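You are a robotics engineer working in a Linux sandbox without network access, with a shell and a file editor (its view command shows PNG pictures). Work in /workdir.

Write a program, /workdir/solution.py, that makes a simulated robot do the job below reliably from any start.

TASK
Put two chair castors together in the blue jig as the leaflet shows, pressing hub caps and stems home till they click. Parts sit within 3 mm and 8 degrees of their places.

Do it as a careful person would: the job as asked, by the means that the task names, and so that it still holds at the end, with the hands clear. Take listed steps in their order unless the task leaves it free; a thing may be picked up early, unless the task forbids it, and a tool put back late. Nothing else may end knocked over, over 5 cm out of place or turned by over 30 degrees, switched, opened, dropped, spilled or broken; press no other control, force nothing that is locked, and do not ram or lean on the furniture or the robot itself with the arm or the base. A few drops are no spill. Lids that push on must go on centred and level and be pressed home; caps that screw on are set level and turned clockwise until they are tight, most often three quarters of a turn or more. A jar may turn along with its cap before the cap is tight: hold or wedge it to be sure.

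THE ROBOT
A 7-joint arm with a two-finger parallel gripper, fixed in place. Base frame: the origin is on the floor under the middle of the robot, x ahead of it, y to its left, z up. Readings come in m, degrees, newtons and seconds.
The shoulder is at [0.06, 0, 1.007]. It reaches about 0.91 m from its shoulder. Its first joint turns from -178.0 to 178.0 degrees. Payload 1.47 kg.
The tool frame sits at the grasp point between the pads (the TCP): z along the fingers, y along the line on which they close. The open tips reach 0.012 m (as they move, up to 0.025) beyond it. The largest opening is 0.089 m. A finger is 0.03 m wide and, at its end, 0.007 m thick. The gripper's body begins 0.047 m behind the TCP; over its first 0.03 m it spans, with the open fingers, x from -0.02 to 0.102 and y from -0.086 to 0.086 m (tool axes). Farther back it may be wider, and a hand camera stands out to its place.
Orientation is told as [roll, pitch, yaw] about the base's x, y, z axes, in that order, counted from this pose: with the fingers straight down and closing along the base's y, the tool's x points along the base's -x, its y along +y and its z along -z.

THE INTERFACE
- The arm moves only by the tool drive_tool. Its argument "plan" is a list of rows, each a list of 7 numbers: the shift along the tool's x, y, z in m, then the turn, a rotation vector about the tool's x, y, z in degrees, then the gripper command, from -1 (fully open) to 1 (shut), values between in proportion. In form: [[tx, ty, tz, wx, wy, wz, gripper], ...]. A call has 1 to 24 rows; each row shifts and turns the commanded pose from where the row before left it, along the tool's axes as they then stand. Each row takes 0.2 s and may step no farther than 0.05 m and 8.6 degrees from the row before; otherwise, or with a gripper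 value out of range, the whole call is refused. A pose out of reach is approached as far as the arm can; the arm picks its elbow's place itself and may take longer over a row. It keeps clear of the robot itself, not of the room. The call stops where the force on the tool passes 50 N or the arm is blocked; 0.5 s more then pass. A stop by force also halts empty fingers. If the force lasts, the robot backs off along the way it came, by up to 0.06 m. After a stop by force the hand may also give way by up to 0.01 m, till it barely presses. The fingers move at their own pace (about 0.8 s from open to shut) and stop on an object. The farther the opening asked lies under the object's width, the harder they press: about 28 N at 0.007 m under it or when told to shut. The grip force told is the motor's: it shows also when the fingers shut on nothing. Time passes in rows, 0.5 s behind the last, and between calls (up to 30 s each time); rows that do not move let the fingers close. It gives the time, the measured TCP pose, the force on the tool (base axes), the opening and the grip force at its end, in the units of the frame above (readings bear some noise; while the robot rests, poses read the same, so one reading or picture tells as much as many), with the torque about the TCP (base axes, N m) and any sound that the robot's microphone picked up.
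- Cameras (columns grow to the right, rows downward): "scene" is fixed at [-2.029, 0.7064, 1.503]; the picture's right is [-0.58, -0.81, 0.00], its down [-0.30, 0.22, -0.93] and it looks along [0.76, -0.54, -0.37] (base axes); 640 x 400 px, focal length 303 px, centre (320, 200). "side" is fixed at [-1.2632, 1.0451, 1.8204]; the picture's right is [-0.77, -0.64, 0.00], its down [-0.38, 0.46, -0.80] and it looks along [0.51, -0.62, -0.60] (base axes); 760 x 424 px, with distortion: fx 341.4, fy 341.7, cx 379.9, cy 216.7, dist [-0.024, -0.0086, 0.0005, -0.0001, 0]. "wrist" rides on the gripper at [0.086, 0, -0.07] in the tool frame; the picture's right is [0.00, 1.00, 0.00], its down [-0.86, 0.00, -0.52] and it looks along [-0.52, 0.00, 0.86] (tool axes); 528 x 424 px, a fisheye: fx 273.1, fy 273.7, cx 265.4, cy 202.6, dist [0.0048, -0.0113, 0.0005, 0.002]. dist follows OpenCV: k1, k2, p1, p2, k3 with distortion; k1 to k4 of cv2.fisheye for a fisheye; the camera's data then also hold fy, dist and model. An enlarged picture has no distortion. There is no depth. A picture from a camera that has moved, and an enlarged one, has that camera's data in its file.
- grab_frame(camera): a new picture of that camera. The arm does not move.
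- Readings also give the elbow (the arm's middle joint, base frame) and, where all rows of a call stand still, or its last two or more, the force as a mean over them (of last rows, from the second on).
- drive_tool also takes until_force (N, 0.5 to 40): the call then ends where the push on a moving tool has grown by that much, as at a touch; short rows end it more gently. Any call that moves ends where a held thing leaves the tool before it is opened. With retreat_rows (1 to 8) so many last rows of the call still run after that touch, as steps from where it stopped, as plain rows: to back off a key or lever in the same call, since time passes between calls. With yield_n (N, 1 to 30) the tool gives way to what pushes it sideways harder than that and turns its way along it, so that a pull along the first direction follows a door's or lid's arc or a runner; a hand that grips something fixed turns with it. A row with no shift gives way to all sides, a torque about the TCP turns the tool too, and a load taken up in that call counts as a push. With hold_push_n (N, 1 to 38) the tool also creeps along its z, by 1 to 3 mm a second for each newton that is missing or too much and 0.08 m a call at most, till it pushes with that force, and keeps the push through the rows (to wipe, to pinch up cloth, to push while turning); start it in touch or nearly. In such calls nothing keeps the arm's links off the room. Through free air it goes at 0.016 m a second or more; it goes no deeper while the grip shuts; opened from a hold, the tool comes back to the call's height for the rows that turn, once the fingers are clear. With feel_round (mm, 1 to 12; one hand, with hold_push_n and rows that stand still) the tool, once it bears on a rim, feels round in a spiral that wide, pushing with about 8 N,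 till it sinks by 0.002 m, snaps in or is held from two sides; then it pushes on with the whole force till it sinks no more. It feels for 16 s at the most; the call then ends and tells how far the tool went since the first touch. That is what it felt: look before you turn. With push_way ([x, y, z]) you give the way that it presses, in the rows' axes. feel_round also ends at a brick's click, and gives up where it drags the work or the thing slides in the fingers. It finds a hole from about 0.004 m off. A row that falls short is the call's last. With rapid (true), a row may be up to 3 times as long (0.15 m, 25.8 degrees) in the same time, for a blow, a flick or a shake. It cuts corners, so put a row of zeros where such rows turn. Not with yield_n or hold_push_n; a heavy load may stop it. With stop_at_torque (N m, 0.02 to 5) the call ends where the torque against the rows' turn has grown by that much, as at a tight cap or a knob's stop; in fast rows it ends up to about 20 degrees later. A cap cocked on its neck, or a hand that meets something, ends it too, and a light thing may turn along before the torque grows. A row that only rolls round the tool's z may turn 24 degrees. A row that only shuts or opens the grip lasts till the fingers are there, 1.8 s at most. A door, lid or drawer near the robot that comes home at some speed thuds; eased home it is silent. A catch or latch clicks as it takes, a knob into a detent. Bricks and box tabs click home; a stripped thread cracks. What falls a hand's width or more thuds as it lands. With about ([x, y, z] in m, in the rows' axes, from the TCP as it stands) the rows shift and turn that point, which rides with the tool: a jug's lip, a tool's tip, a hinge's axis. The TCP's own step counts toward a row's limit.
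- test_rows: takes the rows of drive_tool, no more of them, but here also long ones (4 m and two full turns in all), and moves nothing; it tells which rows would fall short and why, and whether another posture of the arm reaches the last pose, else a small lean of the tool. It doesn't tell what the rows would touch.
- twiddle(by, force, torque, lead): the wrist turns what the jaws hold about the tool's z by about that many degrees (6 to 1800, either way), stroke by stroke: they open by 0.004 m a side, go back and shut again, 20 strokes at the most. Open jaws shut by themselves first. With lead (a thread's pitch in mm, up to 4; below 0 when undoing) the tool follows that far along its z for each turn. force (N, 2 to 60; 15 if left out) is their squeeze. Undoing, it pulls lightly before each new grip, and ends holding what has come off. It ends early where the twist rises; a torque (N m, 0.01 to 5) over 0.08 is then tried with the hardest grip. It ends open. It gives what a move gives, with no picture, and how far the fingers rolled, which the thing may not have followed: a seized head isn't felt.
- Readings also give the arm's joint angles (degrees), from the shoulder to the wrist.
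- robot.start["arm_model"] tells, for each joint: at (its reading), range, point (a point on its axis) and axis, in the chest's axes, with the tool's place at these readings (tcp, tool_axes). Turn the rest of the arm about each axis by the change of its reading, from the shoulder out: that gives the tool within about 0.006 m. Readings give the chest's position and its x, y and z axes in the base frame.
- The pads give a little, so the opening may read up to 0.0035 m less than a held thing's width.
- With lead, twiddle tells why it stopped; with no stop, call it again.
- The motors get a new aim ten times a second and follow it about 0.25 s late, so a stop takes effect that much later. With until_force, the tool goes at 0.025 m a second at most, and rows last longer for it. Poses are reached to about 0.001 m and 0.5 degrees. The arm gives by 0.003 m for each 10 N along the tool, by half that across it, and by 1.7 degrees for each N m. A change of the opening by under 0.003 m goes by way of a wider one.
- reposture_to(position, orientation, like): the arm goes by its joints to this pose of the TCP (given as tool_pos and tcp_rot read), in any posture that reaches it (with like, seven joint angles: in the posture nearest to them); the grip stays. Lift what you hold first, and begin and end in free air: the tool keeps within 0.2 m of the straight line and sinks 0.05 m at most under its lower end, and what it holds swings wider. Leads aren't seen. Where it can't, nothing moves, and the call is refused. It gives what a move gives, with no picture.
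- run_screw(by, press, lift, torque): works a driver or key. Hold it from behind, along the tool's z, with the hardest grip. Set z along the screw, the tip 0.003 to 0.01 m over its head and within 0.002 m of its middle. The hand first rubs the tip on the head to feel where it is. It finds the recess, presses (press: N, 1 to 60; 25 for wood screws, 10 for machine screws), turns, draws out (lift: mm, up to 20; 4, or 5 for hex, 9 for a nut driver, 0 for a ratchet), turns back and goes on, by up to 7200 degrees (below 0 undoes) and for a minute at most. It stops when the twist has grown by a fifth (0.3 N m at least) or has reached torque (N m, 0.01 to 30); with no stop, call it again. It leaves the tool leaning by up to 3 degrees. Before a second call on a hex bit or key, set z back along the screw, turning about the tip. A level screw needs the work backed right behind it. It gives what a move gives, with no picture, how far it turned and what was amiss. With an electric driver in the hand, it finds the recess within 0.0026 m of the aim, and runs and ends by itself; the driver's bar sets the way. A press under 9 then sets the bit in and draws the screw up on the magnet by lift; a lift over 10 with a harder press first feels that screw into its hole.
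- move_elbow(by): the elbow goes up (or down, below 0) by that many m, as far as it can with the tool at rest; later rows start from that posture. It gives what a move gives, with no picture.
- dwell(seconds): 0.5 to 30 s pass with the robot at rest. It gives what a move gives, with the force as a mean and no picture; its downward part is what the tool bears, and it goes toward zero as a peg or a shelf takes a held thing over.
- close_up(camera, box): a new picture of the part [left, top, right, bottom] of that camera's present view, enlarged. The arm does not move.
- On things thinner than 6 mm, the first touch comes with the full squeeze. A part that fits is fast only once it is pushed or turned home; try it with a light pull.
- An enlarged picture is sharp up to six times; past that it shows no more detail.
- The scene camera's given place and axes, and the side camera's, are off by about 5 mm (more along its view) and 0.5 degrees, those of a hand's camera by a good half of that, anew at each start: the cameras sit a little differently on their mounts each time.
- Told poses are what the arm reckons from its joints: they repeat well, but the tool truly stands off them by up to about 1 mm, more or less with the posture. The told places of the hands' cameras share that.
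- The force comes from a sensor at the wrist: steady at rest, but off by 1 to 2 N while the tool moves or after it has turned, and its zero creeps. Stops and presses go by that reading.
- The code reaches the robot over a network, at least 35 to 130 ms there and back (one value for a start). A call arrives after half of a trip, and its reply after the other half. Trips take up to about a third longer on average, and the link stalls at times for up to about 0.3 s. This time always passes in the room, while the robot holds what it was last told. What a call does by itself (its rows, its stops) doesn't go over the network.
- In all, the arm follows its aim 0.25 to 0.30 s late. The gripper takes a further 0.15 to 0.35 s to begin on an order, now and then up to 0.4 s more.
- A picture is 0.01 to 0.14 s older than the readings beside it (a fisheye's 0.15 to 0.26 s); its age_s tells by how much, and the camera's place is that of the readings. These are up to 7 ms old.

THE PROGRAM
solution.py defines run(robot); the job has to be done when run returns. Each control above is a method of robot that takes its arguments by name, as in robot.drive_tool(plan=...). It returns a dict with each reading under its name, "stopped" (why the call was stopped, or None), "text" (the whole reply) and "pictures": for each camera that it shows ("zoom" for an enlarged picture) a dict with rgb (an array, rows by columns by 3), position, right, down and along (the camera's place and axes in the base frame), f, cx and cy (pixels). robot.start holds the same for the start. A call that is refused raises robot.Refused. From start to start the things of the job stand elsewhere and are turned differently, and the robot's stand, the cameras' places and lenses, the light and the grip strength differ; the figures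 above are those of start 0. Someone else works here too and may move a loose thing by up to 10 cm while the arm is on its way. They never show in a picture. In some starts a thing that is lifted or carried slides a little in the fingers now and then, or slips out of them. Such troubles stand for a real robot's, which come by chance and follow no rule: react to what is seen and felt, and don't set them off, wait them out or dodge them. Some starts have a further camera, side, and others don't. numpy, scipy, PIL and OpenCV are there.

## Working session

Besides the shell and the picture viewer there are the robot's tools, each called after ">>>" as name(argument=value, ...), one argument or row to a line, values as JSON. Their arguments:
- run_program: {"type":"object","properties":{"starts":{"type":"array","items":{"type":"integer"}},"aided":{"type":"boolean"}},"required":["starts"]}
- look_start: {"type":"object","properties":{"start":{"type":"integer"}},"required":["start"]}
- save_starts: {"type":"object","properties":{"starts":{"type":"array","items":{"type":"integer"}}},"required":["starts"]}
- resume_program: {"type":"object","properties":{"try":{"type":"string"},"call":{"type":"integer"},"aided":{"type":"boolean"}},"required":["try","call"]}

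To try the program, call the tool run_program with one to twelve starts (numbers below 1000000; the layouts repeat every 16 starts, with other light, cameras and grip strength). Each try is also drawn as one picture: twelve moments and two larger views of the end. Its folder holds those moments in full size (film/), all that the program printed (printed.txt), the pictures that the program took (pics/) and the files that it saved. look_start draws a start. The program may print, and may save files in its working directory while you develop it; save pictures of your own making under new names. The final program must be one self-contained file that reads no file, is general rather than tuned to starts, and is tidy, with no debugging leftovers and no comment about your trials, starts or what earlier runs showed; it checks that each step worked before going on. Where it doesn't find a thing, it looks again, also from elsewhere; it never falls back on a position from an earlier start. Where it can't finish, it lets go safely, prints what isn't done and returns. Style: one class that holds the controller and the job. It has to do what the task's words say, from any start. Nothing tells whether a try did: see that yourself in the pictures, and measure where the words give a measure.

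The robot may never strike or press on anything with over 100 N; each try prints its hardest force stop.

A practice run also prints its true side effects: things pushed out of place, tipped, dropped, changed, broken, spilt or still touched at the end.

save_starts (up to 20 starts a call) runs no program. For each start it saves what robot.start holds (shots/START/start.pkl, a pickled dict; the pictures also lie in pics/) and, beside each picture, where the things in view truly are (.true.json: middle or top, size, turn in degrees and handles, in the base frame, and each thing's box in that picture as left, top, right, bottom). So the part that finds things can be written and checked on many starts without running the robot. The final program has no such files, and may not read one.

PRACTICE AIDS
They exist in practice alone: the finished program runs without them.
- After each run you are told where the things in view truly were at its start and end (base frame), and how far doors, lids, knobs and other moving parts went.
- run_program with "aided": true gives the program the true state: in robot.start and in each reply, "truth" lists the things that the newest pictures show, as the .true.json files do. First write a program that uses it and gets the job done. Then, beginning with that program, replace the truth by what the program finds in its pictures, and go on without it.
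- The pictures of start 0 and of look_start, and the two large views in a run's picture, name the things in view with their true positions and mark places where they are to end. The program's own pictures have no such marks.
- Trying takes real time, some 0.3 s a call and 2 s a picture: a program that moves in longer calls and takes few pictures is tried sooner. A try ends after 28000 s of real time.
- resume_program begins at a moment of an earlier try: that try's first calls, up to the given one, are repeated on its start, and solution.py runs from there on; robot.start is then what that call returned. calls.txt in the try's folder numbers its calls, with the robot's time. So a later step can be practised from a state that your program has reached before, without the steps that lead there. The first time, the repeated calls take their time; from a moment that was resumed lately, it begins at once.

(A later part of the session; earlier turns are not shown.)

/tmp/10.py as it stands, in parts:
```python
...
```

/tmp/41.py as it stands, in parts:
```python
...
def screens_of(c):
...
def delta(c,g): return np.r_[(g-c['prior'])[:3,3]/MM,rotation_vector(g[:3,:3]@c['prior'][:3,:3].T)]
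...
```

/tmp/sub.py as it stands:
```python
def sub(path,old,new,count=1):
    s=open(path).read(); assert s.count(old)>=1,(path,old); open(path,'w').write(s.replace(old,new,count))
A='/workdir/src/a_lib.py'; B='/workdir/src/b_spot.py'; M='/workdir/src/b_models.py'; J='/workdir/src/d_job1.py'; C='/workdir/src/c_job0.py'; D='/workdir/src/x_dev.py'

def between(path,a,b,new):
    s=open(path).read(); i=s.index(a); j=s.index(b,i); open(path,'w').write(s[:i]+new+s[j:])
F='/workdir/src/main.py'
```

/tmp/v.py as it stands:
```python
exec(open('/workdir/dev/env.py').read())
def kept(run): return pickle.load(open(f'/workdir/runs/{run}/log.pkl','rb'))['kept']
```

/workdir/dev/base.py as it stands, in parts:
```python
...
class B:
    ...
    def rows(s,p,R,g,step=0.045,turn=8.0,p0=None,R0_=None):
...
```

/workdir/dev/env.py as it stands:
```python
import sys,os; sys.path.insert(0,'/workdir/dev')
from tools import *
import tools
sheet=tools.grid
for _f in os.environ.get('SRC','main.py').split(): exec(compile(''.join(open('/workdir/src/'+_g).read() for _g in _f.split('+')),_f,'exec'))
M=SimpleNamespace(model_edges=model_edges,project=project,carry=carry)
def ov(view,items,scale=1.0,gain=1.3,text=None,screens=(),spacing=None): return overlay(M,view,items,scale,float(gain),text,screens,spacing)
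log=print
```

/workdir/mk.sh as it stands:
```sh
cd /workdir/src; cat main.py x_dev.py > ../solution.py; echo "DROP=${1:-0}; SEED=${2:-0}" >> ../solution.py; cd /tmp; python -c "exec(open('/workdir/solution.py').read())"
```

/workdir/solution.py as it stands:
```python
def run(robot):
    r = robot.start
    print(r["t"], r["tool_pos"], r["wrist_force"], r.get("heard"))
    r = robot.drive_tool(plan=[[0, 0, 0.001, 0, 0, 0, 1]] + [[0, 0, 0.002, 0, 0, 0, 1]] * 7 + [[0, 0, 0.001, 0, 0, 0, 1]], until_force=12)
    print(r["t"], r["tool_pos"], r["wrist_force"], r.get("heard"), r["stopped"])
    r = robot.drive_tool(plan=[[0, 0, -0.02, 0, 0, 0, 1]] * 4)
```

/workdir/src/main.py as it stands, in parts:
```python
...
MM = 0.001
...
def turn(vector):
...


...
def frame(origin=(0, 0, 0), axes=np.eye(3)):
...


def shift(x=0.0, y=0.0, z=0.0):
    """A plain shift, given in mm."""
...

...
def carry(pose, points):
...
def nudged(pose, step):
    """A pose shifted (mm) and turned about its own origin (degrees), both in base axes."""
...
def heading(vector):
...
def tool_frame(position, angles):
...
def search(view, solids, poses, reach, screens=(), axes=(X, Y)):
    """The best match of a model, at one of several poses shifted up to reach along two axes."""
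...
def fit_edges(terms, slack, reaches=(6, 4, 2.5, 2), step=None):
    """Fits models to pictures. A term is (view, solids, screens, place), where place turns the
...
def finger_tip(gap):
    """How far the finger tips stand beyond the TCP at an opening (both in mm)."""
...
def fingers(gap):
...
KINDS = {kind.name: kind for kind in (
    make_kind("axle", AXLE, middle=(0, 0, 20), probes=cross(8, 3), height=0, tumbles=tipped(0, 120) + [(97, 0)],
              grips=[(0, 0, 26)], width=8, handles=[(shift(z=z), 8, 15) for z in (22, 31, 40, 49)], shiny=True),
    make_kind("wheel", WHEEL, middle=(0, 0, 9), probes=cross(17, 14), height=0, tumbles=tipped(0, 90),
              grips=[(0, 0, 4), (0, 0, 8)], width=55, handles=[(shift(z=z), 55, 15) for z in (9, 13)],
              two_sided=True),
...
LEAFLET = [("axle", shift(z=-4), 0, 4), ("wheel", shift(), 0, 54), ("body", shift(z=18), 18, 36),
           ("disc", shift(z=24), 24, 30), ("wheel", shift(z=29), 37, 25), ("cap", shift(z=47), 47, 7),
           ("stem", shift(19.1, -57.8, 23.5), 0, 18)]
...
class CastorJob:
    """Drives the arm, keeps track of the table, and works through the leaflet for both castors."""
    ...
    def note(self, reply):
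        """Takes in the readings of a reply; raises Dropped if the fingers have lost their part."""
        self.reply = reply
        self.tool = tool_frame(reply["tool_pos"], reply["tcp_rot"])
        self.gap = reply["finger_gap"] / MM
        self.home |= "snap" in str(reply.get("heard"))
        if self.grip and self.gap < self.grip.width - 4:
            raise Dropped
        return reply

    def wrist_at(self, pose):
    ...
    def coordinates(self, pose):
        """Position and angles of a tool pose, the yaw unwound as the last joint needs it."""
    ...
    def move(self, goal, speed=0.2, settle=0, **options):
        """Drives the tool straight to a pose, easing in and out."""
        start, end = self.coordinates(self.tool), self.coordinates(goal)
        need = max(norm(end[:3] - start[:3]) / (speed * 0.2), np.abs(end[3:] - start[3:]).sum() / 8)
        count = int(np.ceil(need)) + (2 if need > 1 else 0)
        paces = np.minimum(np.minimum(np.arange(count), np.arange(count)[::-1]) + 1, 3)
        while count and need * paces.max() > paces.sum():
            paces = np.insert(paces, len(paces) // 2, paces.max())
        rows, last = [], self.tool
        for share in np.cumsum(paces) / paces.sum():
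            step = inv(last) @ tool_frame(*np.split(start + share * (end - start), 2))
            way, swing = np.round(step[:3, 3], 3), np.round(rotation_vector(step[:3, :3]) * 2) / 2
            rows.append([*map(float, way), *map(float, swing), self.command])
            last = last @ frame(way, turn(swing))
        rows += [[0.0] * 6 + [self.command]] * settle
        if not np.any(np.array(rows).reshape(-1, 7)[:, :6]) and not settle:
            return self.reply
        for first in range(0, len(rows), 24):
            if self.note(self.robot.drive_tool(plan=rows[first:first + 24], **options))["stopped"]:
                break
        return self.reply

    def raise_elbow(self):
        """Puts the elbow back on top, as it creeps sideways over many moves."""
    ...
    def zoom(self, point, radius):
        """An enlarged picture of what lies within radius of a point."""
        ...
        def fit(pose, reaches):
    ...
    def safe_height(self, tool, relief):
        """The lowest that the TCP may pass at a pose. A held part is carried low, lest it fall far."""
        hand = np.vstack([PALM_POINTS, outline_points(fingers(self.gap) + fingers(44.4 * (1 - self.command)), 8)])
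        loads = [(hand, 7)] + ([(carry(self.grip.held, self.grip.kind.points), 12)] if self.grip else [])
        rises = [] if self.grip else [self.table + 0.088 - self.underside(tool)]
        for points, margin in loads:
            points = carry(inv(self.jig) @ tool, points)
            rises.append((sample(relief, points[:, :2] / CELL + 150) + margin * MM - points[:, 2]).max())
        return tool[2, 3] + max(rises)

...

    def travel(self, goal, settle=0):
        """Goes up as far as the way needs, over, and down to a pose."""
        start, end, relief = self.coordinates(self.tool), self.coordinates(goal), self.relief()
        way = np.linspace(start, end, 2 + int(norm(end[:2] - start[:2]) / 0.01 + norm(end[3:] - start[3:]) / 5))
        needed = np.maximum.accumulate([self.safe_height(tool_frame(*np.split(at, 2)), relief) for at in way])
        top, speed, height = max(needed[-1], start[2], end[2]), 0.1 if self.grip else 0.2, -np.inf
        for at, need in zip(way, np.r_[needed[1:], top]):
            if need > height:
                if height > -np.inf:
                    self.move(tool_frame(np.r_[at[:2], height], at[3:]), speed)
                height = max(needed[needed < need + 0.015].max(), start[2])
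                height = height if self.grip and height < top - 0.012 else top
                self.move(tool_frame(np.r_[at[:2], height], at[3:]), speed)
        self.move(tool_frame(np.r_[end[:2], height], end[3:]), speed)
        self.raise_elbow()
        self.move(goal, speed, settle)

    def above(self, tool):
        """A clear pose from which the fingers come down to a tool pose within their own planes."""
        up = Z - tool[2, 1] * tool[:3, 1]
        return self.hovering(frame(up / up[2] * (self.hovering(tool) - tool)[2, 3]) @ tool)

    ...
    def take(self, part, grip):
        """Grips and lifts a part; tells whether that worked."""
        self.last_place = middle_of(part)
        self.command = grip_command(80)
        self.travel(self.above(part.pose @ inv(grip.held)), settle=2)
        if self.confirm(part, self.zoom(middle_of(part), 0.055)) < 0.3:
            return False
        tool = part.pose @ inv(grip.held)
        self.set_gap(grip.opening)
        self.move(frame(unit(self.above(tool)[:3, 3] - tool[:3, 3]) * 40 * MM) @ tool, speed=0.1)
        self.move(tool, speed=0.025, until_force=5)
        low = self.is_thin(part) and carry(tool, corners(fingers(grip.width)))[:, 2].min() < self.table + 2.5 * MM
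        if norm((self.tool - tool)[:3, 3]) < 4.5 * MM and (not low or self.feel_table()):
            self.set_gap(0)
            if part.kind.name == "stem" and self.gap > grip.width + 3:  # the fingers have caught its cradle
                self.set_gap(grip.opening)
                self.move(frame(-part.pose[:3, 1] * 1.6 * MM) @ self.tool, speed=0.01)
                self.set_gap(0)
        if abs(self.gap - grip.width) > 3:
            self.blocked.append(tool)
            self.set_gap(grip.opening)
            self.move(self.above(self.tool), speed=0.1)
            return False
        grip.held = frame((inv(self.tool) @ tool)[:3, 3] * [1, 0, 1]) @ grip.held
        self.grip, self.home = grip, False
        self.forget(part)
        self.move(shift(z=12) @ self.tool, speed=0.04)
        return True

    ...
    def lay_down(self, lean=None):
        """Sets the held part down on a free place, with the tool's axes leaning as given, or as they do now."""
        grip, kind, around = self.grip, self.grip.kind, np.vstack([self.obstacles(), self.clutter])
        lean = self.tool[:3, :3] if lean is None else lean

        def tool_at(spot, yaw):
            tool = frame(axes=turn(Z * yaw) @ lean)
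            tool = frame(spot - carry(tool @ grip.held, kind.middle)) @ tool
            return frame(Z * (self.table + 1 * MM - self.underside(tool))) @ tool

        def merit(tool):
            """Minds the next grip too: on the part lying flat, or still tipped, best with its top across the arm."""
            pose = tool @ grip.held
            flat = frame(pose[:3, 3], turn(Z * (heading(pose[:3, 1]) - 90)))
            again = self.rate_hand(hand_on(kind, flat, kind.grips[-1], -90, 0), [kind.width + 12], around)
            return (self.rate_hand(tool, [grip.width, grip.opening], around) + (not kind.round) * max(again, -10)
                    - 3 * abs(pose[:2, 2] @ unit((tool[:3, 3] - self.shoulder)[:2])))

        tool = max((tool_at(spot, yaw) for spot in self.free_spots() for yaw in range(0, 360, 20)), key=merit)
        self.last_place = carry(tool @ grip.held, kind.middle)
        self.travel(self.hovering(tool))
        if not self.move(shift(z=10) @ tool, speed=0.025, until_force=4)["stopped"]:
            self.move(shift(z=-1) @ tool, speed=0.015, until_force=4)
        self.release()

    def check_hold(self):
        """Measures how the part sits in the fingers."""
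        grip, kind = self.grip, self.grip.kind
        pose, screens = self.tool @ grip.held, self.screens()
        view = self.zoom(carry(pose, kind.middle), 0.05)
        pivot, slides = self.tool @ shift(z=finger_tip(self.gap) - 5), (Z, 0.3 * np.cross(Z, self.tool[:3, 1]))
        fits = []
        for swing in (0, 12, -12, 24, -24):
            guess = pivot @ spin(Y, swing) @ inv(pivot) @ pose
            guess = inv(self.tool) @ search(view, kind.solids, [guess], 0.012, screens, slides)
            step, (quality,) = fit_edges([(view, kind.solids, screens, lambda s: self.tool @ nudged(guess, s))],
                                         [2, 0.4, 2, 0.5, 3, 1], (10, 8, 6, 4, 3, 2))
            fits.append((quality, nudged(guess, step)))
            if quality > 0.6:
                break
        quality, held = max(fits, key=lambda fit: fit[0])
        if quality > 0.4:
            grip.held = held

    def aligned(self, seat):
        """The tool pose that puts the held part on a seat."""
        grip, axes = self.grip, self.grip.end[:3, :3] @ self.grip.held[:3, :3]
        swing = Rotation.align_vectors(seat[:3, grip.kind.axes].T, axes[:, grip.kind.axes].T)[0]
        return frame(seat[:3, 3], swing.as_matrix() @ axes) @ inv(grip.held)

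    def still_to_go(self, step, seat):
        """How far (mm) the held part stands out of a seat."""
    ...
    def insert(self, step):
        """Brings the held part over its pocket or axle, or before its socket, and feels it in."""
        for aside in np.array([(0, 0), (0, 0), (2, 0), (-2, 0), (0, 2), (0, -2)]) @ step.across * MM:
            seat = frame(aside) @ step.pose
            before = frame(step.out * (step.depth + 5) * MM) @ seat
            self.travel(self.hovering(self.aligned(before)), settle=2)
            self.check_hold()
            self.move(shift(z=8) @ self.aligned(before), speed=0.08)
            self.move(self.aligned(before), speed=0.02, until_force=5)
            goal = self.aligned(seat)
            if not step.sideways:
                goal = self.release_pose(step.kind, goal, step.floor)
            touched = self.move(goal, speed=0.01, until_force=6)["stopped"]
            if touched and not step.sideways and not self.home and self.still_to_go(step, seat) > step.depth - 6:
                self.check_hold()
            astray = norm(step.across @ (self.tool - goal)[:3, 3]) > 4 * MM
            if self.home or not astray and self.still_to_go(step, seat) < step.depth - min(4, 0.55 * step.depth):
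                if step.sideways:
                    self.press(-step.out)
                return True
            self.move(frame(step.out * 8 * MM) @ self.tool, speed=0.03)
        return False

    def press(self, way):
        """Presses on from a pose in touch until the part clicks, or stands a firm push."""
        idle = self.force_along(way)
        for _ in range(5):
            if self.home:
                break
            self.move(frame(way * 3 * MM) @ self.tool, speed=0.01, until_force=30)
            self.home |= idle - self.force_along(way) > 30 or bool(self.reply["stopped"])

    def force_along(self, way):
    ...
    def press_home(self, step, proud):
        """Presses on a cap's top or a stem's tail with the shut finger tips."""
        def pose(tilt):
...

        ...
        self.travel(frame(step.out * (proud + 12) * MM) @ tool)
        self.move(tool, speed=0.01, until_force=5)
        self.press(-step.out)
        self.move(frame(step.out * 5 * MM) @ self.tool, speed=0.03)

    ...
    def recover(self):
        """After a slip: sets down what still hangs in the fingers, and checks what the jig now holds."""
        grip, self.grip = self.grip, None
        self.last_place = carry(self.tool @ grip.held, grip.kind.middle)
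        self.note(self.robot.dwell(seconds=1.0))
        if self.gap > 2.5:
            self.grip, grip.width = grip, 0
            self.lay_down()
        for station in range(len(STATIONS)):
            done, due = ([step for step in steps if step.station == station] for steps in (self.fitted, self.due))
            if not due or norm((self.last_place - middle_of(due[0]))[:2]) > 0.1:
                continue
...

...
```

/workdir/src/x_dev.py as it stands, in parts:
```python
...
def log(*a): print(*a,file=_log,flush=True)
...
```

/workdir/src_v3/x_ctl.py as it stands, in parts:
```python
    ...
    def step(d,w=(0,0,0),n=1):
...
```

```bash
cd /workdir && cat > /tmp/43.py <<'E'
exec(open('/tmp/sub.py').read())
between(F,'    def check_hold(self):','    def aligned(self, seat):','''    def check_hold(self):
        """Measures how the part has slid and swung in the fingers.

        One picture tells a small part's distance poorly, so only a large one may count as shifted sideways."""
        grip, solids, large = self.grip, self.grip.kind.solids, self.grip.width > 40
        pose, screens = self.tool @ grip.held, self.screens()
        view = self.zoom(carry(pose, grip.kind.middle), 0.05)
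        pads = frame((self.tool @ shift(z=finger_tip(self.gap) - 5))[:3, 3], turn(Z * (heading(self.tool[:3, 1]) - 90)))

        def moved(pose, step):
            return pads @ nudged(np.eye(4), step) @ inv(pads) @ pose

        fits = []
        for swing in (0, 12, -12, 24, -24):
            guess = moved(pose, np.r_[0, 0, 0, Y * swing])
            guess = search(view, solids, [guess], 0.012, screens, (Z, 0.3 * large * pads[:3, 0]))
            step, (quality,) = fit_edges([(view, solids, screens, lambda s: moved(guess, s))],
                                         [2 * large, 0.4, 2, 0.5, 1, 1], (10, 8, 6, 4, 3, 2))
            fits.append((quality - 0.1 * bool(swing), moved(guess, step)))
            if quality > 0.6:
                break
        quality, pose = max(fits, key=lambda fit: fit[0])
        if quality > 0.4:
            grip.held = inv(self.tool) @ pose

''')
# move tells whether it was stopped
sub(F,'''        """Drives the tool straight to a pose, easing in and out."""''','''        """Drives the tool straight to a pose, easing in and out; tells whether something stopped it."""''')
sub(F,'''            return self.reply
        for first in range(0, len(rows), 24):
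            if self.note(self.robot.drive_tool(plan=rows[first:first + 24], **options))["stopped"]:
                break
        return self.reply
''','''            return False
        for first in range(0, len(rows), 24):
            self.note(self.robot.drive_tool(plan=rows[first:first + 24], **options))
            if self.reply["stopped"]:
                return True
        return False
''')
sub(F,'''            raise Dropped
        return reply
''','''            raise Dropped
''')
sub(F,'speed=0.025, until_force=4)["stopped"]:','speed=0.025, until_force=4):')
sub(F,'speed=0.01, until_force=6)["stopped"]','speed=0.01, until_force=6)')
sub(F,'''            self.move(frame(way * 3 * MM) @ self.tool, speed=0.01, until_force=30)
            self.home |= idle - self.force_along(way) > 30 or bool(self.reply["stopped"])
''','''            stopped = self.move(frame(way * 3 * MM) @ self.tool, speed=0.01, until_force=30)
            self.home |= stopped or idle - self.force_along(way) > 30
''')
sub(F,'''        """Presses on a cap's top or a stem's tail with the shut finger tips."""''','''        """Presses on a cap's top or a stem's tail with the shut finger tips, in one stroke through the click."""''')
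sub(F,'''        self.move(tool, speed=0.01, until_force=5)
        self.press(-step.out)''','''        self.move(frame(-step.out * 3.5 * MM) @ tool, speed=0.01, until_force=12)
        self.press(-step.out)''')
between(F,'    def travel(self, goal, settle=0):','    def above(self, tool):','''    def route(self, goal):
        """Poses that lead up as far as the way needs, and over a goal."""
        start, end, relief = self.coordinates(self.tool), self.coordinates(goal), self.relief()
        way = np.linspace(start, end, 2 + int(norm(end[:2] - start[:2]) / 0.01 + norm(end[3:] - start[3:]) / 5))
        needed = np.maximum.accumulate([self.safe_height(tool_frame(*np.split(at, 2)), relief) for at in way])
        top, height, stops = max(needed[-1], start[2], end[2]), -np.inf, []
        for at, need in zip(way, np.r_[needed[1:], top]):
            if need > height:
                stops += [(at, height)] if stops else []
                height = max(needed[needed < need + 0.015].max(), start[2])
                height = height if self.grip and height < top - 0.012 else top
                stops.append((at, height))
        return [tool_frame(np.r_[at[:2], z], at[3:]) for at, z in [*stops, (end, height)]]

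    def travel(self, goal, settle=0):
        """Goes up, over and down to a pose; higher than planned if it meets something on the way."""
        speed, rise = 0.1 if self.grip else 0.2, 0
        for pose in self.route(goal):
            while self.move(shift(z=rise) @ pose, speed) and rise < 100:
                rise += 50
                self.move(shift(z=50) @ self.tool, speed=0.05)
        self.raise_elbow()
        self.move(goal, speed, settle)

''')
sub(F,'''        loads = [(hand, 7)] + ([(carry(self.grip.held, self.grip.kind.points), 12)] if self.grip else [])''',
'''        loads = [(hand, 7)] + ([(carry(self.grip.held, self.grip.kind.points), self.grip.room)] if self.grip else [])''')
sub(F,'''        self.grip, self.home = grip, False
''','''        grip.room = 12  # mm to keep free under the part
        self.grip, self.home = grip, False
''')
sub(F,'''        grip, self.grip = self.grip, None
        self.last_place = carry(self.tool @ grip.held, grip.kind.middle)
        self.note(self.robot.dwell(seconds=1.0))
        if self.gap > 2.5:
            self.grip, grip.width = grip, 0
            self.lay_down()
''','''        grip = self.grip
        while self.grip:
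            self.grip, self.last_place = None, carry(self.tool @ grip.held, grip.kind.middle)
            self.note(self.robot.dwell(seconds=1.0))
            if self.gap > 2.5:
                self.grip, grip.width, grip.room = grip, 6, 45
                with suppress(Dropped):
                    self.lay_down()
''')
E
python /tmp/43.py; grep -n '\["stopped"\]\|= self.note\|return self.note\|self.move(.*)\[' src/main.py; awk 'length>120' src/main.py
cat > /tmp/44.py <<'E'
exec(open('/tmp/41.py').read().split("if __name__")[0])
np.set_printoptions(precision=1,suppress=True,linewidth=200)
res=[]
for i,c in enumerate(cases):
    if i%2!=int(sys.argv[1]) or c['run']=='021_start7' and c['kind']=='cap': continue
    j=CastorJob.__new__(CastorJob); k=KINDS[c['kind']]; j.tool,j.gap=c['tool'],c['gap']; j.grip=SimpleNamespace(kind=k,held=c['prior'],width=k.width)
    j.screens=lambda:screens_of(c); j.zoom=lambda *a:c['view']; j.check_hold(); c['view'].maps={}
    res.append((c['run'],c['kind'],c['n'],c['odd'],delta(c,j.grip.held)))
pickle.dump(res,open('/tmp/r44_%s.pkl'%sys.argv[1],'wb'))
E
export OMP_NUM_THREADS=1 OPENBLAS_NUM_THREADS=1; python /tmp/44.py 0 & python /tmp/44.py 1; wait
python - <<'E'
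import pickle,numpy as np
np.set_printoptions(precision=1,suppress=True,linewidth=200)
R=pickle.load(open('/tmp/r44_0.pkl','rb'))+pickle.load(open('/tmp/r44_1.pkl','rb'))
for k in 'axle wheel body disc cap stem'.split():
    D=np.array([r[4] for r in R if r[1]==k and r[2]==1]); print(k,len(D),*['%s %s'%(n,np.percentile(D[:,i],[0,10,50,90,100])) for i,n in ((0,'x'),(1,'y'),(2,'z'),(4,'pitch'))])
for r in R:
    if abs(r[4][0])>1.5 or abs(r[4][2])>2 or abs(r[4][4])>2: print(*r)
E
```

```text
755:            if self.reply["stopped"]:
1269:        self.move(frame(unit(self.above(tool)[:3, 3] - tool[:3, 3]) * 40 * MM) @ tool, speed=0.1)
axle 80 x [-0.4 -0.3 -0.2 -0.   0.3] y [-0.4 -0.1  0.   0.1  0.1] z [-1.5 -0.4  0.1  0.4  2.3] pitch [-0.7 -0.6 -0.3 -0.   0.5]
wheel 149 x [-1.2 -0.6 -0.2  0.2  0.5] y [-0.1 -0.   0.   0.1  0.2] z [-0.7 -0.2  0.2  0.6 10. ] pitch [-0.4 -0.1  0.2  0.4  0.6]
body 71 x [-2.1 -0.9 -0.5 -0.   0.6] y [-0.1 -0.1 -0.1  0.   0.1] z [-0.4 -0.1  0.3  0.7  1.4] pitch [-0.9 -0.3  0.2  0.5  2.2]
disc 71 x [-0.  -0.  -0.   0.1  0.8] y [-0.1 -0.   0.   0.1  0.1] z [-2.  -0.6 -0.2  0.2  0.7] pitch [-0.6 -0.3  0.1  0.4  0.7]
cap 69 x [-0.1 -0.   0.   0.1  0.3] y [-0.1 -0.   0.   0.1  0.2] z [-1.  -0.6 -0.1  0.2  0.5] pitch [-0.3 -0.1  0.2  0.4  0.5]
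stem 70 x [-0.  -0.  -0.   0.   0.1] y [-0.7 -0.3  0.2  0.6  0.9] z [-2.1 -0.3  0.1  0.6  2.2] pitch [-0.6 -0.2  0.   0.1  0.3]
023_start107 wheel 1 False [0.1 0.  4.1 0.1 0.3 0. ]
025_start204 wheel 1 False [-0.3  0.   2.8  0.1  0.1 -0. ]
025_start208 stem 1 False [-0.  -0.1  2.2  0.   0.  -0.3]
026_start1 axle 5 False [-0.2  0.  -4.7  0.1 -0.4  0. ]
037_start241 wheel 1 False [-0.3  0.2  8.8 -0.5 -0.2 -0. ]
023_start98 axle 3 False [-0.1  0.  -3.  -0.  -0.1 -0. ]
023_start98 wheel 1 False [-0.   0.1 10.  -0.1  0.1 -0. ]
024_start7 body 1 True [-1.9 -0.1 -0.4  0.4 -0.3 -2.1]
025_start204 axle 1 False [-0.3  0.1  2.3  0.1 -0.5  0. ]
025_start204 body 1 False [-1.5  0.   0.1  0.1  2.  -0.6]
025_start205 body 1 False [-0.4 -0.1  0.2  0.1  2.2  0.7]
026_start1 axle 6 False [ 0.5  0.1 -3.  -0.  -0.2  0. ]
027_start214 stem 1 False [ 0.  -0.5 -2.1 -0.  -0.6 -0.6]
037_start241 body 1 True [-2.1  0.1  1.1 -0.4  1.8 -3. ]
```

```bash
cd /workdir && python - <<'E'
import glob,re,numpy as np
v=[];early=0;n=0
for f in sorted(glob.glob('runs/02[3-9]*/log.txt')+glob.glob('runs/037*/log.txt')):
    L=open(f).read().split('\n'); kind=None
    for i,l in enumerate(L):
        if l and not l.startswith(' '): kind=l.split()[0]
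        if l.startswith('   press') and kind=='stem' and L[i+1].startswith('   proud'):
            v.append((L[i+1].split()[1],L[i-1].split()[1],l.strip()[6:]))
print(len(v)); print(sorted(float(a) for a,_,_ in v if a!='None')); 
for x in v:
    if x[0]=='None' or float(x[0])>-0.1 or 'snap' not in x[2]: print(x)
E
python - <<'E'
exec(open('/tmp/sub.py').read())
sub(F,'("cap", shift(z=47), 47, 7)','("cap", shift(z=47), 49, 7)')
E
```

```text
65
[-1.5, -1.4, -1.3, -1.3, -1.3, -1.3, -1.2, -1.1, -1.1, -1.1, -1.1, -1.1, -1.1, -1.1, -1.1, -1.1, -1.1, -1.1, -1.1, -1.1, -1.0, -1.0, -1.0, -1.0, -1.0, -1.0, -1.0, -1.0, -1.0, -1.0, -1.0, -1.0, -0.9, -0.9, -0.9, -0.9, -0.9, -0.9, -0.9, -0.9, -0.9, -0.9, -0.9, -0.9, -0.9, -0.8, -0.8, -0.8, -0.8, -0.8, -0.8, -0.8, -0.8, -0.8, -0.8, -0.7, -0.7, -0.7, -0.7, -0.7, -0.7, -0.6, -0.6, -0.5, -0.4]
```

```bash
cd /workdir && cp src/main.py src_v3/main_040.py && bash mk.sh 0.1 3
```

```text
(no output)
```

>>> run_program(
  starts=[260,261,262,263,264,265],
)

```text
start 260: the program ran to its end; ended at 985 s after 601 calls; force stops 0; side effects: none; picture: runs/040_start260/film.png
truly, at the start (base frame, m): castor axle middle [0.13, 0.32, 0.759], turned -118.0 degrees; grey castor wheel middle [0.095, 0.446, 0.739], turned -45.0 degrees; grey castor wheel middle [0.021, 0.507, 0.739], turned -43.0 degrees; castor body middle [0.136, 0.549, 0.757], turned -39.0 degrees; brake disc middle [0.166, 0.353, 0.752], turned -45.0 degrees; castor axle middle [0.035, 0.427, 0.759], turned 164.0 degrees; grey castor wheel middle [0.34, 0.177, 0.739], turned -48.0 degrees; grey castor wheel middle [0.397, 0.115, 0.739], turned 164.0 degrees; castor body middle [0.447, 0.241, 0.757], turned -40.0 degrees; brake disc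 middle [0.254, 0.265, 0.752], turned -45.0 degrees; hub cap middle [0.287, 0.359, 0.736], turned -128.0 degrees; castor stem middle [0.147, 0.395, 0.758], turned -45.0 degrees; hub cap middle [0.172, 0.467, 0.736], turned 136.0 degrees; castor stem middle [0.296, 0.246, 0.758], turned -45.0 degrees; castor parts board middle [0.221, 0.32, 0.743], turned -45.0 degrees; body rest middle [0.45, 0.245, 0.745], turned -40.0 degrees
truly, at the end (base frame, m): castor axle middle [0.296, 0.494, 0.771], turned -27.0 degrees; grey castor wheel middle [0.381, 0.409, 0.784], turned 46.0 degrees; grey castor wheel middle [0.296, 0.494, 0.784], turned 137.0 degrees; castor body middle [0.287, 0.477, 0.77], turned -44.0 degrees; brake disc middle [0.381, 0.409, 0.773], turned -46.0 degrees; castor axle middle [0.381, 0.409, 0.771], turned -108.0 degrees; grey castor wheel middle [0.381, 0.409, 0.755], turned -50.0 degrees; grey castor wheel middle [0.296, 0.494, 0.755], turned 75.0 degrees; castor body middle [0.372, 0.392, 0.77], turned -45.0 degrees; hub cap middle [0.381, 0.409, 0.799], turned -144.0 degrees; castor stem middle [0.266, 0.436, 0.769], turned -44.0 degrees; hub cap middle [0.296, 0.494, 0.799], turned 135.0 degrees; castor stem middle [0.35, 0.351, 0.769], turned -45.0 degrees; castor parts board middle [0.221, 0.32, 0.743], turned -45.0 degrees; body rest middle [0.45, 0.245, 0.745], turned -40.0 degrees; leaflet middle [0.48, 0.565, 0.863], turned -49.0 degrees
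Both castors are put together, with caps and stems clicked home.
[1, 1, 1, 1, 1, 1, 1, 4, 1, 1, 1, 1, 1, 3]

start 261: the program ran to its end; ended at 948 s after 612 calls; force stops 0; side effects: none; picture: runs/040_start261/film.png
truly, at the start (base frame, m): castor axle middle [0.232, 0.361, 0.759], turned 16.0 degrees; grey castor wheel middle [0.094, 0.598, 0.739], turned -69.0 degrees; grey castor wheel middle [-0.037, 0.641, 0.739], turned 12.0 degrees; castor body middle [0.166, 0.72, 0.757], turned -58.0 degrees; brake disc middle [0.166, 0.494, 0.752], turned -45.0 degrees; castor axle middle [0.048, 0.669, 0.759], turned -8.0 degrees; grey castor wheel middle [0.389, 0.348, 0.739], turned -46.0 degrees; grey castor wheel middle [0.4, 0.25, 0.739], turned 150.0 degrees; castor body middle [0.512, 0.483, 0.757], turned -30.0 degrees; brake disc middle [0.254, 0.407, 0.752], turned -45.0 degrees; hub cap middle [0.525, 0.346, 0.736], turned 9.0 degrees; castor stem middle [0.296, 0.387, 0.758], turned -45.0 degrees; battery middle [0.532, 0.151, 0.739], turned -45.0 degrees; stylus box middle [0.488, 0.209, 0.738], turned -45.0 degrees; kit box right front ear middle [0.598, 0.044, 0.731], turned to -0.0 degrees (shut 90.0, open 0.0); earphone case middle [0.614, 0.232, 0.739], turned -45.0 degrees
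truly, at the end (base frame, m): grey castor wheel middle [0.38, 0.551, 0.784], turned -69.0 degrees; grey castor wheel middle [0.381, 0.551, 0.755], turned 101.0 degrees; castor body middle [0.287, 0.619, 0.77], turned -45.0 degrees; castor axle middle [0.296, 0.635, 0.771], turned 144.0 degrees; grey castor wheel middle [0.296, 0.635, 0.755], turned -46.0 degrees; grey castor wheel middle [0.296, 0.635, 0.784], turned 90.0 degrees; castor body middle [0.372, 0.534, 0.77], turned -45.0 degrees; hub cap middle [0.381, 0.551, 0.799], turned 124.0 degrees; castor stem middle [0.35, 0.493, 0.769], turned -45.0 degrees; hub cap middle [0.296, 0.635, 0.799], turned -67.0 degrees; castor stem middle [0.265, 0.578, 0.769], turned -45.0 degrees; castor parts board middle [0.221, 0.462, 0.743], turned -45.0 degrees; body rest middle [0.514, 0.488, 0.745], turned -30.0 degrees; stylus box middle [0.488, 0.209, 0.738], turned -45.0 degrees; cable box middle [0.58, 0.301, 0.739], turned -45.0 degrees; body rest middle [0.17, 0.723, 0.745], turned -58.0 degrees
truly, parts that move: kit box right front ear turns from 90 (shut) to 0 (open) degrees: -0 at the start, -0 to -0 on the way, -0 at the end
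Both castors are put together, with caps and stems clicked home.
[3, 3, 1, 1, 1, 1, 1, 1, 1, 1, 2, 1, 1, 1]

start 262: the program ran to its end; ended at 779 s after 491 calls; force stops 0; side effects: none; picture: runs/040_start262/film.png
truly, at the start (base frame, m): castor axle middle [0.421, 0.417, 0.759], turned -167.0 degrees; grey castor wheel middle [0.125, 0.569, 0.739], turned -61.0 degrees; grey castor wheel middle [0.151, 0.707, 0.739], turned 141.0 degrees; castor body middle [0.284, 0.741, 0.757], turned -18.0 degrees; brake disc middle [0.237, 0.494, 0.752], turned -45.0 degrees; castor axle middle [0.231, 0.436, 0.759], turned 170.0 degrees; grey castor wheel middle [0.427, 0.336, 0.739], turned 44.0 degrees; grey castor wheel middle [0.536, 0.329, 0.739], turned -70.0 degrees; castor body middle [0.573, 0.45, 0.757], turned -58.0 degrees; brake disc middle [0.325, 0.407, 0.752], turned -45.0 degrees; hub cap middle [0.284, 0.425, 0.748], turned 64.0 degrees; castor stem middle [0.218, 0.536, 0.758], turned -45.0 degrees; hub cap middle [0.201, 0.597, 0.736], turned 101.0 degrees; castor stem middle [0.366, 0.387, 0.758], turned -45.0 degrees; castor parts board middle [0.292, 0.462, 0.743], turned -45.0 degrees
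truly, at the end (base frame, m): grey castor wheel middle [0.451, 0.55, 0.784], turned 30.0 degrees; grey castor wheel middle [0.452, 0.551, 0.755], turned 148.0 degrees; castor body middle [0.443, 0.534, 0.77], turned -44.0 degrees; grey castor wheel middle [0.366, 0.635, 0.784], turned 44.0 degrees; grey castor wheel middle [0.367, 0.636, 0.755], turned -70.0 degrees; castor body middle [0.358, 0.619, 0.77], turned -45.0 degrees; hub cap middle [0.451, 0.551, 0.799], turned 65.0 degrees; castor stem middle [0.336, 0.577, 0.769], turned -45.0 degrees; hub cap middle [0.367, 0.635, 0.799], turned 115.0 degrees; castor stem middle [0.421, 0.492, 0.769], turned -44.0 degrees; castor parts board middle [0.292, 0.461, 0.743], turned -45.0 degrees; body rest middle [0.577, 0.453, 0.745], turned -58.0 degrees; leaflet middle [0.652, 0.663, 0.863], turned -42.0 degrees; body rest middle [0.285, 0.746, 0.745], turned -18.0 degrees; stylus box middle [0.559, 0.209, 0.738], turned -45.0 degrees; cable box middle [0.651, 0.301, 0.739], turned -45.0 degrees
Both castors are put together, with caps and stems clicked home.
[1, 1, 1, 2, 1, 1, 1, 1, 1, 1, 1, 1, 1, 1]

start 263: the program ran to its end; ended at 977 s after 603 calls; force stops 0; side effects: none; picture: runs/040_start263/film.png
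truly, at the start (base frame, m): grey castor wheel middle [0.193, 0.582, 0.739], turned -65.0 degrees; grey castor wheel middle [0.085, 0.597, 0.739], turned 154.0 degrees; castor body middle [0.257, 0.667, 0.757], turned -50.0 degrees; brake disc middle [0.272, 0.459, 0.752], turned -45.0 degrees; castor axle middle [0.231, 0.431, 0.759], turned 68.0 degrees; grey castor wheel middle [0.472, 0.293, 0.739], turned 46.0 degrees; grey castor wheel middle [0.538, 0.21, 0.739], turned -86.0 degrees; castor body middle [0.639, 0.394, 0.757], turned -34.0 degrees; brake disc middle [0.36, 0.371, 0.752], turned -45.0 degrees; hub cap middle [0.34, 0.725, 0.736], turned -89.0 degrees; castor stem middle [0.253, 0.501, 0.758], turned -45.0 degrees; hub cap middle [0.405, 0.417, 0.742], turned 148.0 degrees; castor stem middle [0.402, 0.352, 0.758], turned -45.0 degrees; castor parts board middle [0.327, 0.426, 0.743], turned -45.0 degrees
truly, at the end (base frame, m): grey castor wheel middle [0.487, 0.515, 0.784], turned -8.0 degrees; grey castor wheel middle [0.401, 0.6, 0.784], turned -31.0 degrees; castor body middle [0.478, 0.498, 0.77], turned -44.0 degrees; grey castor wheel middle [0.487, 0.515, 0.755], turned 47.0 degrees; grey castor wheel middle [0.402, 0.6, 0.755], turned -175.0 degrees; castor body middle [0.393, 0.583, 0.77], turned -44.0 degrees; hub cap middle [0.487, 0.515, 0.799], turned -103.0 degrees; castor stem middle [0.371, 0.542, 0.769], turned -44.0 degrees; hub cap middle [0.402, 0.6, 0.799], turned 179.0 degrees; castor stem middle [0.457, 0.457, 0.769], turned -44.0 degrees; castor parts board middle [0.327, 0.426, 0.743], turned -45.0 degrees; body rest middle [0.641, 0.399, 0.745], turned -34.0 degrees; body rest middle [0.261, 0.671, 0.745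], turned -50.0 degrees; stylus box middle [0.594, 0.174, 0.738], turned -45.0 degrees; cable box middle [0.686, 0.266, 0.739], turned -45.0 degrees; leaflet middle [0.576, 0.752, 0.863], turned -43.0 degrees
Both castors are put together, with caps and stems clicked home.
[2, 1, 1, 1, 1, 1, 1, 1, 1, 2, 3, 1, 1, 1]

start 264: the program ran to its end; ended at 1147 s after 614 calls; force stops 0; side effects: none; picture: runs/040_start264/film.png
truly, at the start (base frame, m): castor axle middle [0.295, 0.566, 0.759], turned -55.0 degrees; grey castor wheel middle [0.203, 0.622, 0.739], turned -13.0 degrees; grey castor wheel middle [0.105, 0.657, 0.739], turned 63.0 degrees; castor body middle [0.307, 0.69, 0.757], turned -37.0 degrees; brake disc middle [0.272, 0.459, 0.752], turned -45.0 degrees; castor axle middle [0.38, 0.48, 0.759], turned -13.0 degrees; grey castor wheel middle [0.461, 0.286, 0.739], turned -141.0 degrees; grey castor wheel middle [0.537, 0.215, 0.739], turned 32.0 degrees; castor body middle [0.586, 0.378, 0.757], turned -55.0 degrees; brake disc middle [0.36, 0.371, 0.752], turned -45.0 degrees; hub cap middle [0.198, 0.527, 0.736], turned 169.0 degrees; castor stem middle [0.253, 0.501, 0.758], turned -45.0 degrees; hub cap middle [0.41, 0.412, 0.742], turned -34.0 degrees; castor stem middle [0.402, 0.352, 0.758], turned -45.0 degrees; castor parts board middle [0.327, 0.426, 0.743], turned -45.0 degrees; stylus box middle [0.594, 0.174, 0.738], turned -45.0 degrees
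truly, at the end (base frame, m): grey castor wheel middle [0.402, 0.6, 0.784], turned -100.0 degrees; grey castor wheel middle [0.487, 0.515, 0.755], turned 127.0 degrees; castor body middle [0.393, 0.583, 0.77], turned -45.0 degrees; grey castor wheel middle [0.486, 0.515, 0.784], turned 125.0 degrees; grey castor wheel middle [0.402, 0.6, 0.755], turned -57.0 degrees; castor body middle [0.478, 0.498, 0.77], turned -44.0 degrees; hub cap middle [0.487, 0.515, 0.799], turned 77.0 degrees; castor stem middle [0.371, 0.542, 0.769], turned -45.0 degrees; hub cap middle [0.402, 0.6, 0.799], turned -144.0 degrees; castor stem middle [0.457, 0.457, 0.769], turned -44.0 degrees; castor parts board middle [0.327, 0.426, 0.743], turned -45.0 degrees; body rest middle [0.59, 0.382, 0.745], turned -55.0 degrees; leaflet middle [0.68, 0.627, 0.863], turned -46.0 degrees; body rest middle [0.309, 0.696, 0.745], turned -37.0 degrees; stylus box middle [0.594, 0.174, 0.738], turned -45.0 degrees; cable box middle [0.686, 0.266, 0.739], turned -45.0 degrees
truly, parts that move: kit box right front ear turns from 90 (shut) to 0 (open) degrees: -0 at the start, -0 to -0 on the way, -0 at the end
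Both castors are put together, with caps and stems clicked home.
[1, 1, 1, 2, 3, 1, 1, 1, 1, 1, 2, 1, 1, 1]

start 265: the program ran to its end; ended at 1011 s after 606 calls; force stops 0; side effects: none; picture: runs/040_start265/film.png
truly, at the start (base frame, m): castor axle middle [0.052, 0.608, 0.759], turned 125.0 degrees; grey castor wheel middle [0.117, 0.571, 0.739], turned -35.0 degrees; grey castor wheel middle [0.028, 0.538, 0.739], turned -61.0 degrees; castor body middle [0.183, 0.675, 0.757], turned -34.0 degrees; brake disc middle [0.166, 0.424, 0.752], turned -45.0 degrees; castor axle middle [0.262, 0.264, 0.759], turned 127.0 degrees; grey castor wheel middle [0.37, 0.293, 0.739], turned -41.0 degrees; grey castor wheel middle [0.45, 0.234, 0.739], turned 133.0 degrees; castor body middle [0.498, 0.374, 0.757], turned -66.0 degrees; brake disc middle [0.254, 0.336, 0.752], turned -45.0 degrees; hub cap middle [0.192, 0.518, 0.736], turned -180.0 degrees; castor stem middle [0.147, 0.465, 0.758], turned -45.0 degrees; hub cap middle [0.354, 0.183, 0.736], turned 177.0 degrees; castor stem middle [0.296, 0.317, 0.758], turned -45.0 degrees; castor parts board middle [0.221, 0.391, 0.743], turned -45.0 degrees; body rest middle [0.186, 0.68, 0.745], turned -34.0 degrees
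truly, at the end (base frame, m): grey castor wheel middle [0.381, 0.48, 0.755], turned -33.0 degrees; grey castor wheel middle [0.296, 0.564, 0.784], turned -146.0 degrees; castor body middle [0.287, 0.548, 0.77], turned -44.0 degrees; castor axle middle [0.296, 0.565, 0.771], turned 48.0 degrees; grey castor wheel middle [0.38, 0.48, 0.784], turned -128.0 degrees; grey castor wheel middle [0.296, 0.565, 0.755], turned 43.0 degrees; castor body middle [0.372, 0.463, 0.77], turned -44.0 degrees; hub cap middle [0.381, 0.48, 0.799], turned 180.0 degrees; castor stem middle [0.266, 0.506, 0.769], turned -44.0 degrees; hub cap middle [0.296, 0.565, 0.799], turned 95.0 degrees; castor stem middle [0.35, 0.422, 0.769], turned -44.0 degrees; castor parts board middle [0.221, 0.391, 0.743], turned -45.0 degrees; body rest middle [0.503, 0.377, 0.745], turned -66.0 degrees; leaflet middle [0.542, 0.628, 0.863], turned -46.0 degrees; stylus box middle [0.488, 0.139, 0.738], turned -45.0 degrees; cable box middle [0.58, 0.231, 0.739], turned -45.0 degrees
Both castors are put together, with caps and stems clicked home.
[2, 1, 1, 1, 1, 1, 2, 1, 1, 1, 4, 1, 1, 1]
```

```bash
cd /workdir; grep -h -E "^(cap)|left|proud|press|DROPPED|test drop|!" runs/040_start26[0-5]/log.txt | awk '/^cap/{c=1} /^(stem)/{c=0} {print}' >/dev/null; python - <<'E'
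import glob,re,collections
for f in sorted(glob.glob('runs/040*/log.txt')):
    out=[];
    for l in open(f).read().split('\n'):
        w=l.split()
        if not w: continue
        if not l.startswith(' '): out.append('\n ' if w[0] in('cap',) and 0 else '|'); out.append(w[0][:2]+w[1] if w[0] not in('survey','real') else '')
        elif w[0]=='left': out.append('L'+w[1])
        elif w[0]=='proud': out.append('p'+w[1])
        elif w[0]=='press': out.append('PRESS'+w[-1])
        elif w[0] in('DROPPED','test','turn','laid','!'): out.append(w[0].upper() if w[0]!='!' else '!'+l.strip()[2:40])
        elif w[0]=='take' and w[1]=='False': out.append('takeFAIL')
    print(f[5:17],' '.join(out))
E
```

```text
040_start260 |  | ax1 L0.3 p0.4 | ax1 L0.4 p0.4 | wh1 L-0.4 p-0.4 | wh1 L34.8 L34.8 p-0.3 | bo1 L6.2 p0.1 | bo1 L6.5 p-0.1 | di1 L10.0 L10.0 p1.0 | di1 TEST pNone | di2 takeFAIL | di3 | di4 L0.9 p1.0 | wh1 L5.1 p-0.4 | wh1 L4.7 p-0.4 | ca1 L1.9 p1.2 PRESSsnap p0.3 | ca1 L2.2 p1.1 PRESSsnap p0.3 | st1 L0.3 PRESSsnap p-0.8 | st1 TEST pNone | st2 TURN LAID | st3 L0.1 PRESSsnap p-0.8 | 
040_start261 |  | ax1 TEST | ax2 TURN LAID | ax3 L0.4 p0.4 | ax1 TEST | ax2 TURN LAID | ax3 L0.6 p0.2 | wh1 L0.3 p-0.3 | wh1 L-0.4 p-0.6 | bo1 L6.6 p0.1 | bo1 L5.5 p0.3 | di1 L8.4 L8.4 p1.0 | di1 L5.9 p1.0 | wh1 L4.5 p-0.4 | wh1 L5.5 p-0.6 | ca1 TEST | ca2 L1.4 p1.1 PRESSsnap p0.4 | ca1 L1.6 p1.2 PRESSsnap p0.2 | st1 L0.5 PRESSsnap p-0.9 | st1 L0.2 PRESSsnap p-1.1 | 
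040_start262 |  | ax1 L-0.0 p0.1 | ax1 L0.8 p0.2 | wh1 L-0.1 p-0.1 | wh1 !141 stopped in row 12: the held thing  DROPPED | wh2 L-0.2 p0.1 | bo1 L6.7 p0.7 | bo1 L6.5 p0.5 | di1 L7.2 p1.3 | di1 L9.0 p1.2 | wh1 L5.2 p0.2 | wh1 L5.7 p0.1 | ca1 L1.9 p1.5 PRESSsnap p0.6 | ca1 L2.1 p1.3 PRESSsnap p0.7 | st1 L0.2 PRESSsnap p-1.3 | st1 L0.1 PRESSsnap p-0.9 | 
040_start263 |  | ax1 TEST LAID | ax2 L-0.2 p0.2 | ax1 L-0.0 p0.2 | wh1 L0.8 p-0.3 | wh1 L1.0 p-0.1 | bo1 L6.3 p0.3 | bo1 L6.3 p0.5 | di1 L4.8 p1.0 | di1 L6.8 p1.1 | wh1 L4.7 p-0.0 | wh1 TEST pNone | wh2 L4.7 p0.0 | ca1 TURN LAID | ca2 TEST | ca3 L2.2 p1.4 PRESSsnap p0.5 | ca1 L2.0 p1.2 PRESSsnap p0.5 | st1 L0.7 PRESSsnap p-0.7 | st1 L1.4 PRESSsnap p-0.6 | 
040_start264 !9   SHORT |  | ax1 L0.4 p0.1 | ax1 L0.3 p0.0 | wh1 L0.3 p0.0 | wh1 TEST | wh2 L0.3 p0.1 | bo1 TEST pNone | bo2 TURN LAID | bo3 L0.2 p0.4 | bo1 L7.2 p0.1 | di1 L5.2 p1.6 | di1 L6.1 p1.2 | wh1 L5.6 p0.1 | wh1 L5.3 p0.0 | ca1 TURN LAID | ca2 L1.5 p1.3 PRESSsnap p0.6 | ca1 L2.6 p1.1 PRESSsnap p0.6 | st1 L0.4 PRESSsnap p-1.1 | st1 L-0.3 PRESSsnap p-1.2 | 
040_start265 |  | ax1 TEST | ax2 L0.4 p0.3 | ax1 L0.4 p0.3 | wh1 L0.1 p-0.2 | wh1 L0.4 p-0.1 | bo1 L6.3 p0.4 | bo1 L6.2 p0.1 | di1 TEST pNone | di2 L0.3 p1.0 | di1 L7.2 p1.0 | wh1 L4.6 p-0.1 | wh1 L4.9 p-0.3 | ca1 DROPPED | ca2 TURN LAID | ca3 TURN LAID | ca4 L1.7 p1.2 PRESSsnap p0.5 | ca1 L1.2 p1.1 PRESSsnap p0.5 | st1 L-0.5 PRESSsnap p-0.7 | st1 L0.6 PRESSsnap p-1.3 | 
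```

```bash
cd /workdir && grep -n -A40 "^body" runs/037_start243/log.txt | cut -c1-140 | head -70; OMP_NUM_THREADS=1 python - <<'E'
exec(open('/tmp/v.py').read())
K=kept('037_start243'); print([(k[0],k[2],k[6]) for k in K if k[0]=='examine' and k[2]=='body'])
E
```

```text
57:body 1 t=404 call 251
58-   confirm body [247.2   4.1   6.5] q 0.80
59-   grip 4.5 tilt 6 open 12
60-   confirm body [247.    3.9   6.5] q 0.83
61-   take True gap 53.1
62-   test drop 0.05 [76, 76, 61]
63-   at [252.7   2.4 101.5] gap 59.2
64:body 2 t=431 call 267
65-   examine body [245.6   4.1   6.5] merit 0.70>0.83 tilt 0 low 14.5
66-   seek body found 62s
67-   grip 4.6 tilt 6 open 12
68-   confirm body [245.6   4.3   6.5] q 0.82
69-   take True gap 53.1
70-   hold [-0.2 -0.1  0.5] [0.4 0.2 0.1] q 0.81 gap 53.1
71-   left 6.5 of 36 [-0.2, -0.2, -0.3]
72-   proud 0.2 [0.2 0.3 0.2] m 0.80
73:body 1 t=537 call 299
74-   confirm body [-210.9   27.4    6.5] q 0.78
75-   grip 0.5 tilt 30 open 12
76-   confirm body [-210.9   27.6    6.5] q 0.83
77-   take True gap 53.1
78-   test drop 0.69 [27, 27, 49, 49, 68, 68, 60]
79-   at [11.1  8.1 95.3] gap 59.2
80-   proud None [-0.3  0.8 -1.4] m 0.20
81:body 2 t=580 call 328
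82-   examine body [-46.9 -46.9   5.2] merit 0.56>0.20 tilt 92 low 0.0
83-   examine body [-71.   10.2  24.9] merit 0.46>0.34 tilt 176 low 19.9
84-   examine body [-70.3  10.6  20.7] merit 0.45>0.68 tilt 6 low 25.5
85-   examine body [ -83.6 -117.5   24.3] merit 0.53>-0.18 tilt 105 low -8.1
86-   examine body [ -74.6 -113.    20.5] merit -0.18>-0.14 tilt 74 low -8.3
87-   examine body [314.6   2.3  42.7] merit 0.66>0.16 tilt 60 low 4.5
88-   examine body [-293.  -115.5   25.5] merit 0.71>0.16 tilt 55 low 6.6
89-   examine body [ 312.6 -370.5   29.8] merit 0.57>0.08 tilt 63 low 0.0
90-   examine body [ 378.5 -132.7   12.7] merit 0.53>-0.34 tilt 54 low -10.3
91-   seek body NONE 659s
92-disc 1 t=1256 call 453
93-   confirm disc [ -62.5 -180.5    4. ] q 0.90
94-   grip -3.0 tilt 18 open 12
95-   confirm disc [ -62.5 -180.7    4. ] q 0.94
96-   take True gap 30.1
97-   hold [-1.2  0.1  1.5] [ 0.1 -0.4 -0.2] q 0.90 gap 30.1
98-   left 4.0 of 30 [-0.3, 0.1, -0.1]
99-      ! 480   SHORT
100-      ! 481   SHORT
101-   proud 0.1 [1.1 0.2 0.1] m 0.95
102-wheel 1 t=1307 call 482
103-   confirm wheel [-170.3  -87.9  -16. ] q 0.81
104-   grip 7.3 tilt 9 open 12
105-   confirm wheel [-170.1  -87.8  -16. ] q 0.82
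106-   take True gap 54.7
107-   hold [-0.5 -0.   0.2] [0.2 0.1 0.1] q 0.79 gap 54.7
108-   left 4.8 of 25 [0.4, 0.0, -0.5]
109-   proud -0.5 [-0.3  0.8 -0.5] m 0.77
110-cap 1 t=1349 call 511
111-   confirm cap [112.5 -88.7 -16. ] q 0.98
112-   grip 7.3 tilt 9 open 12
113-   confirm cap [112.2 -88.5 -16. ] q 0.93
114-   take True gap 22.1
115-   hold [-1.5  0.   1.7] [0.  0.3 0. ] q 0.82 gap 22.1
116-   left 0.1 of 7 [-0.3, -0.1, 0.1]
117-   proud 1.2 [0.2 0.6 1.2] m 0.88
118-   press [-0.3, -0.4, 4.4] True snap
119-   proud 0.1 [-0.3  0.4  0.1] m 0.87
120-stem 1 t=1405 call 550
121-   confirm stem [-105.4 -159.6   12. ] q 0.75
[('examine', 'body', 278), ('examine', 'body', 278), ('examine', 'body', 339), ('examine', 'body', 339), ('examine', 'body', 350), ('examine', 'body', 350), ('examine', 'body', 358), ('examine', 'body', 358), ('examine', 'body', 394), ('examine', 'body', 394), ('examine', 'body', 401), ('examine', 'body', 401), ('examine', 'body', 416), ('examine', 'body', 416), ('examine', 'body', 427), ('examine', 'body', 427), ('examine', 'body', 439), ('examine', 'body', 439), ('examine', 'body', 447), ('examine', 'body', 447)]
```

```bash
cd /workdir && OMP_NUM_THREADS=1 python /tmp/10.py "[('037_start243','body',[1,2,3,4])]" | tail -1
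```

```text
10 [278, 339, 350, 358, 394, 401, 416, 427, 439, 447]
```

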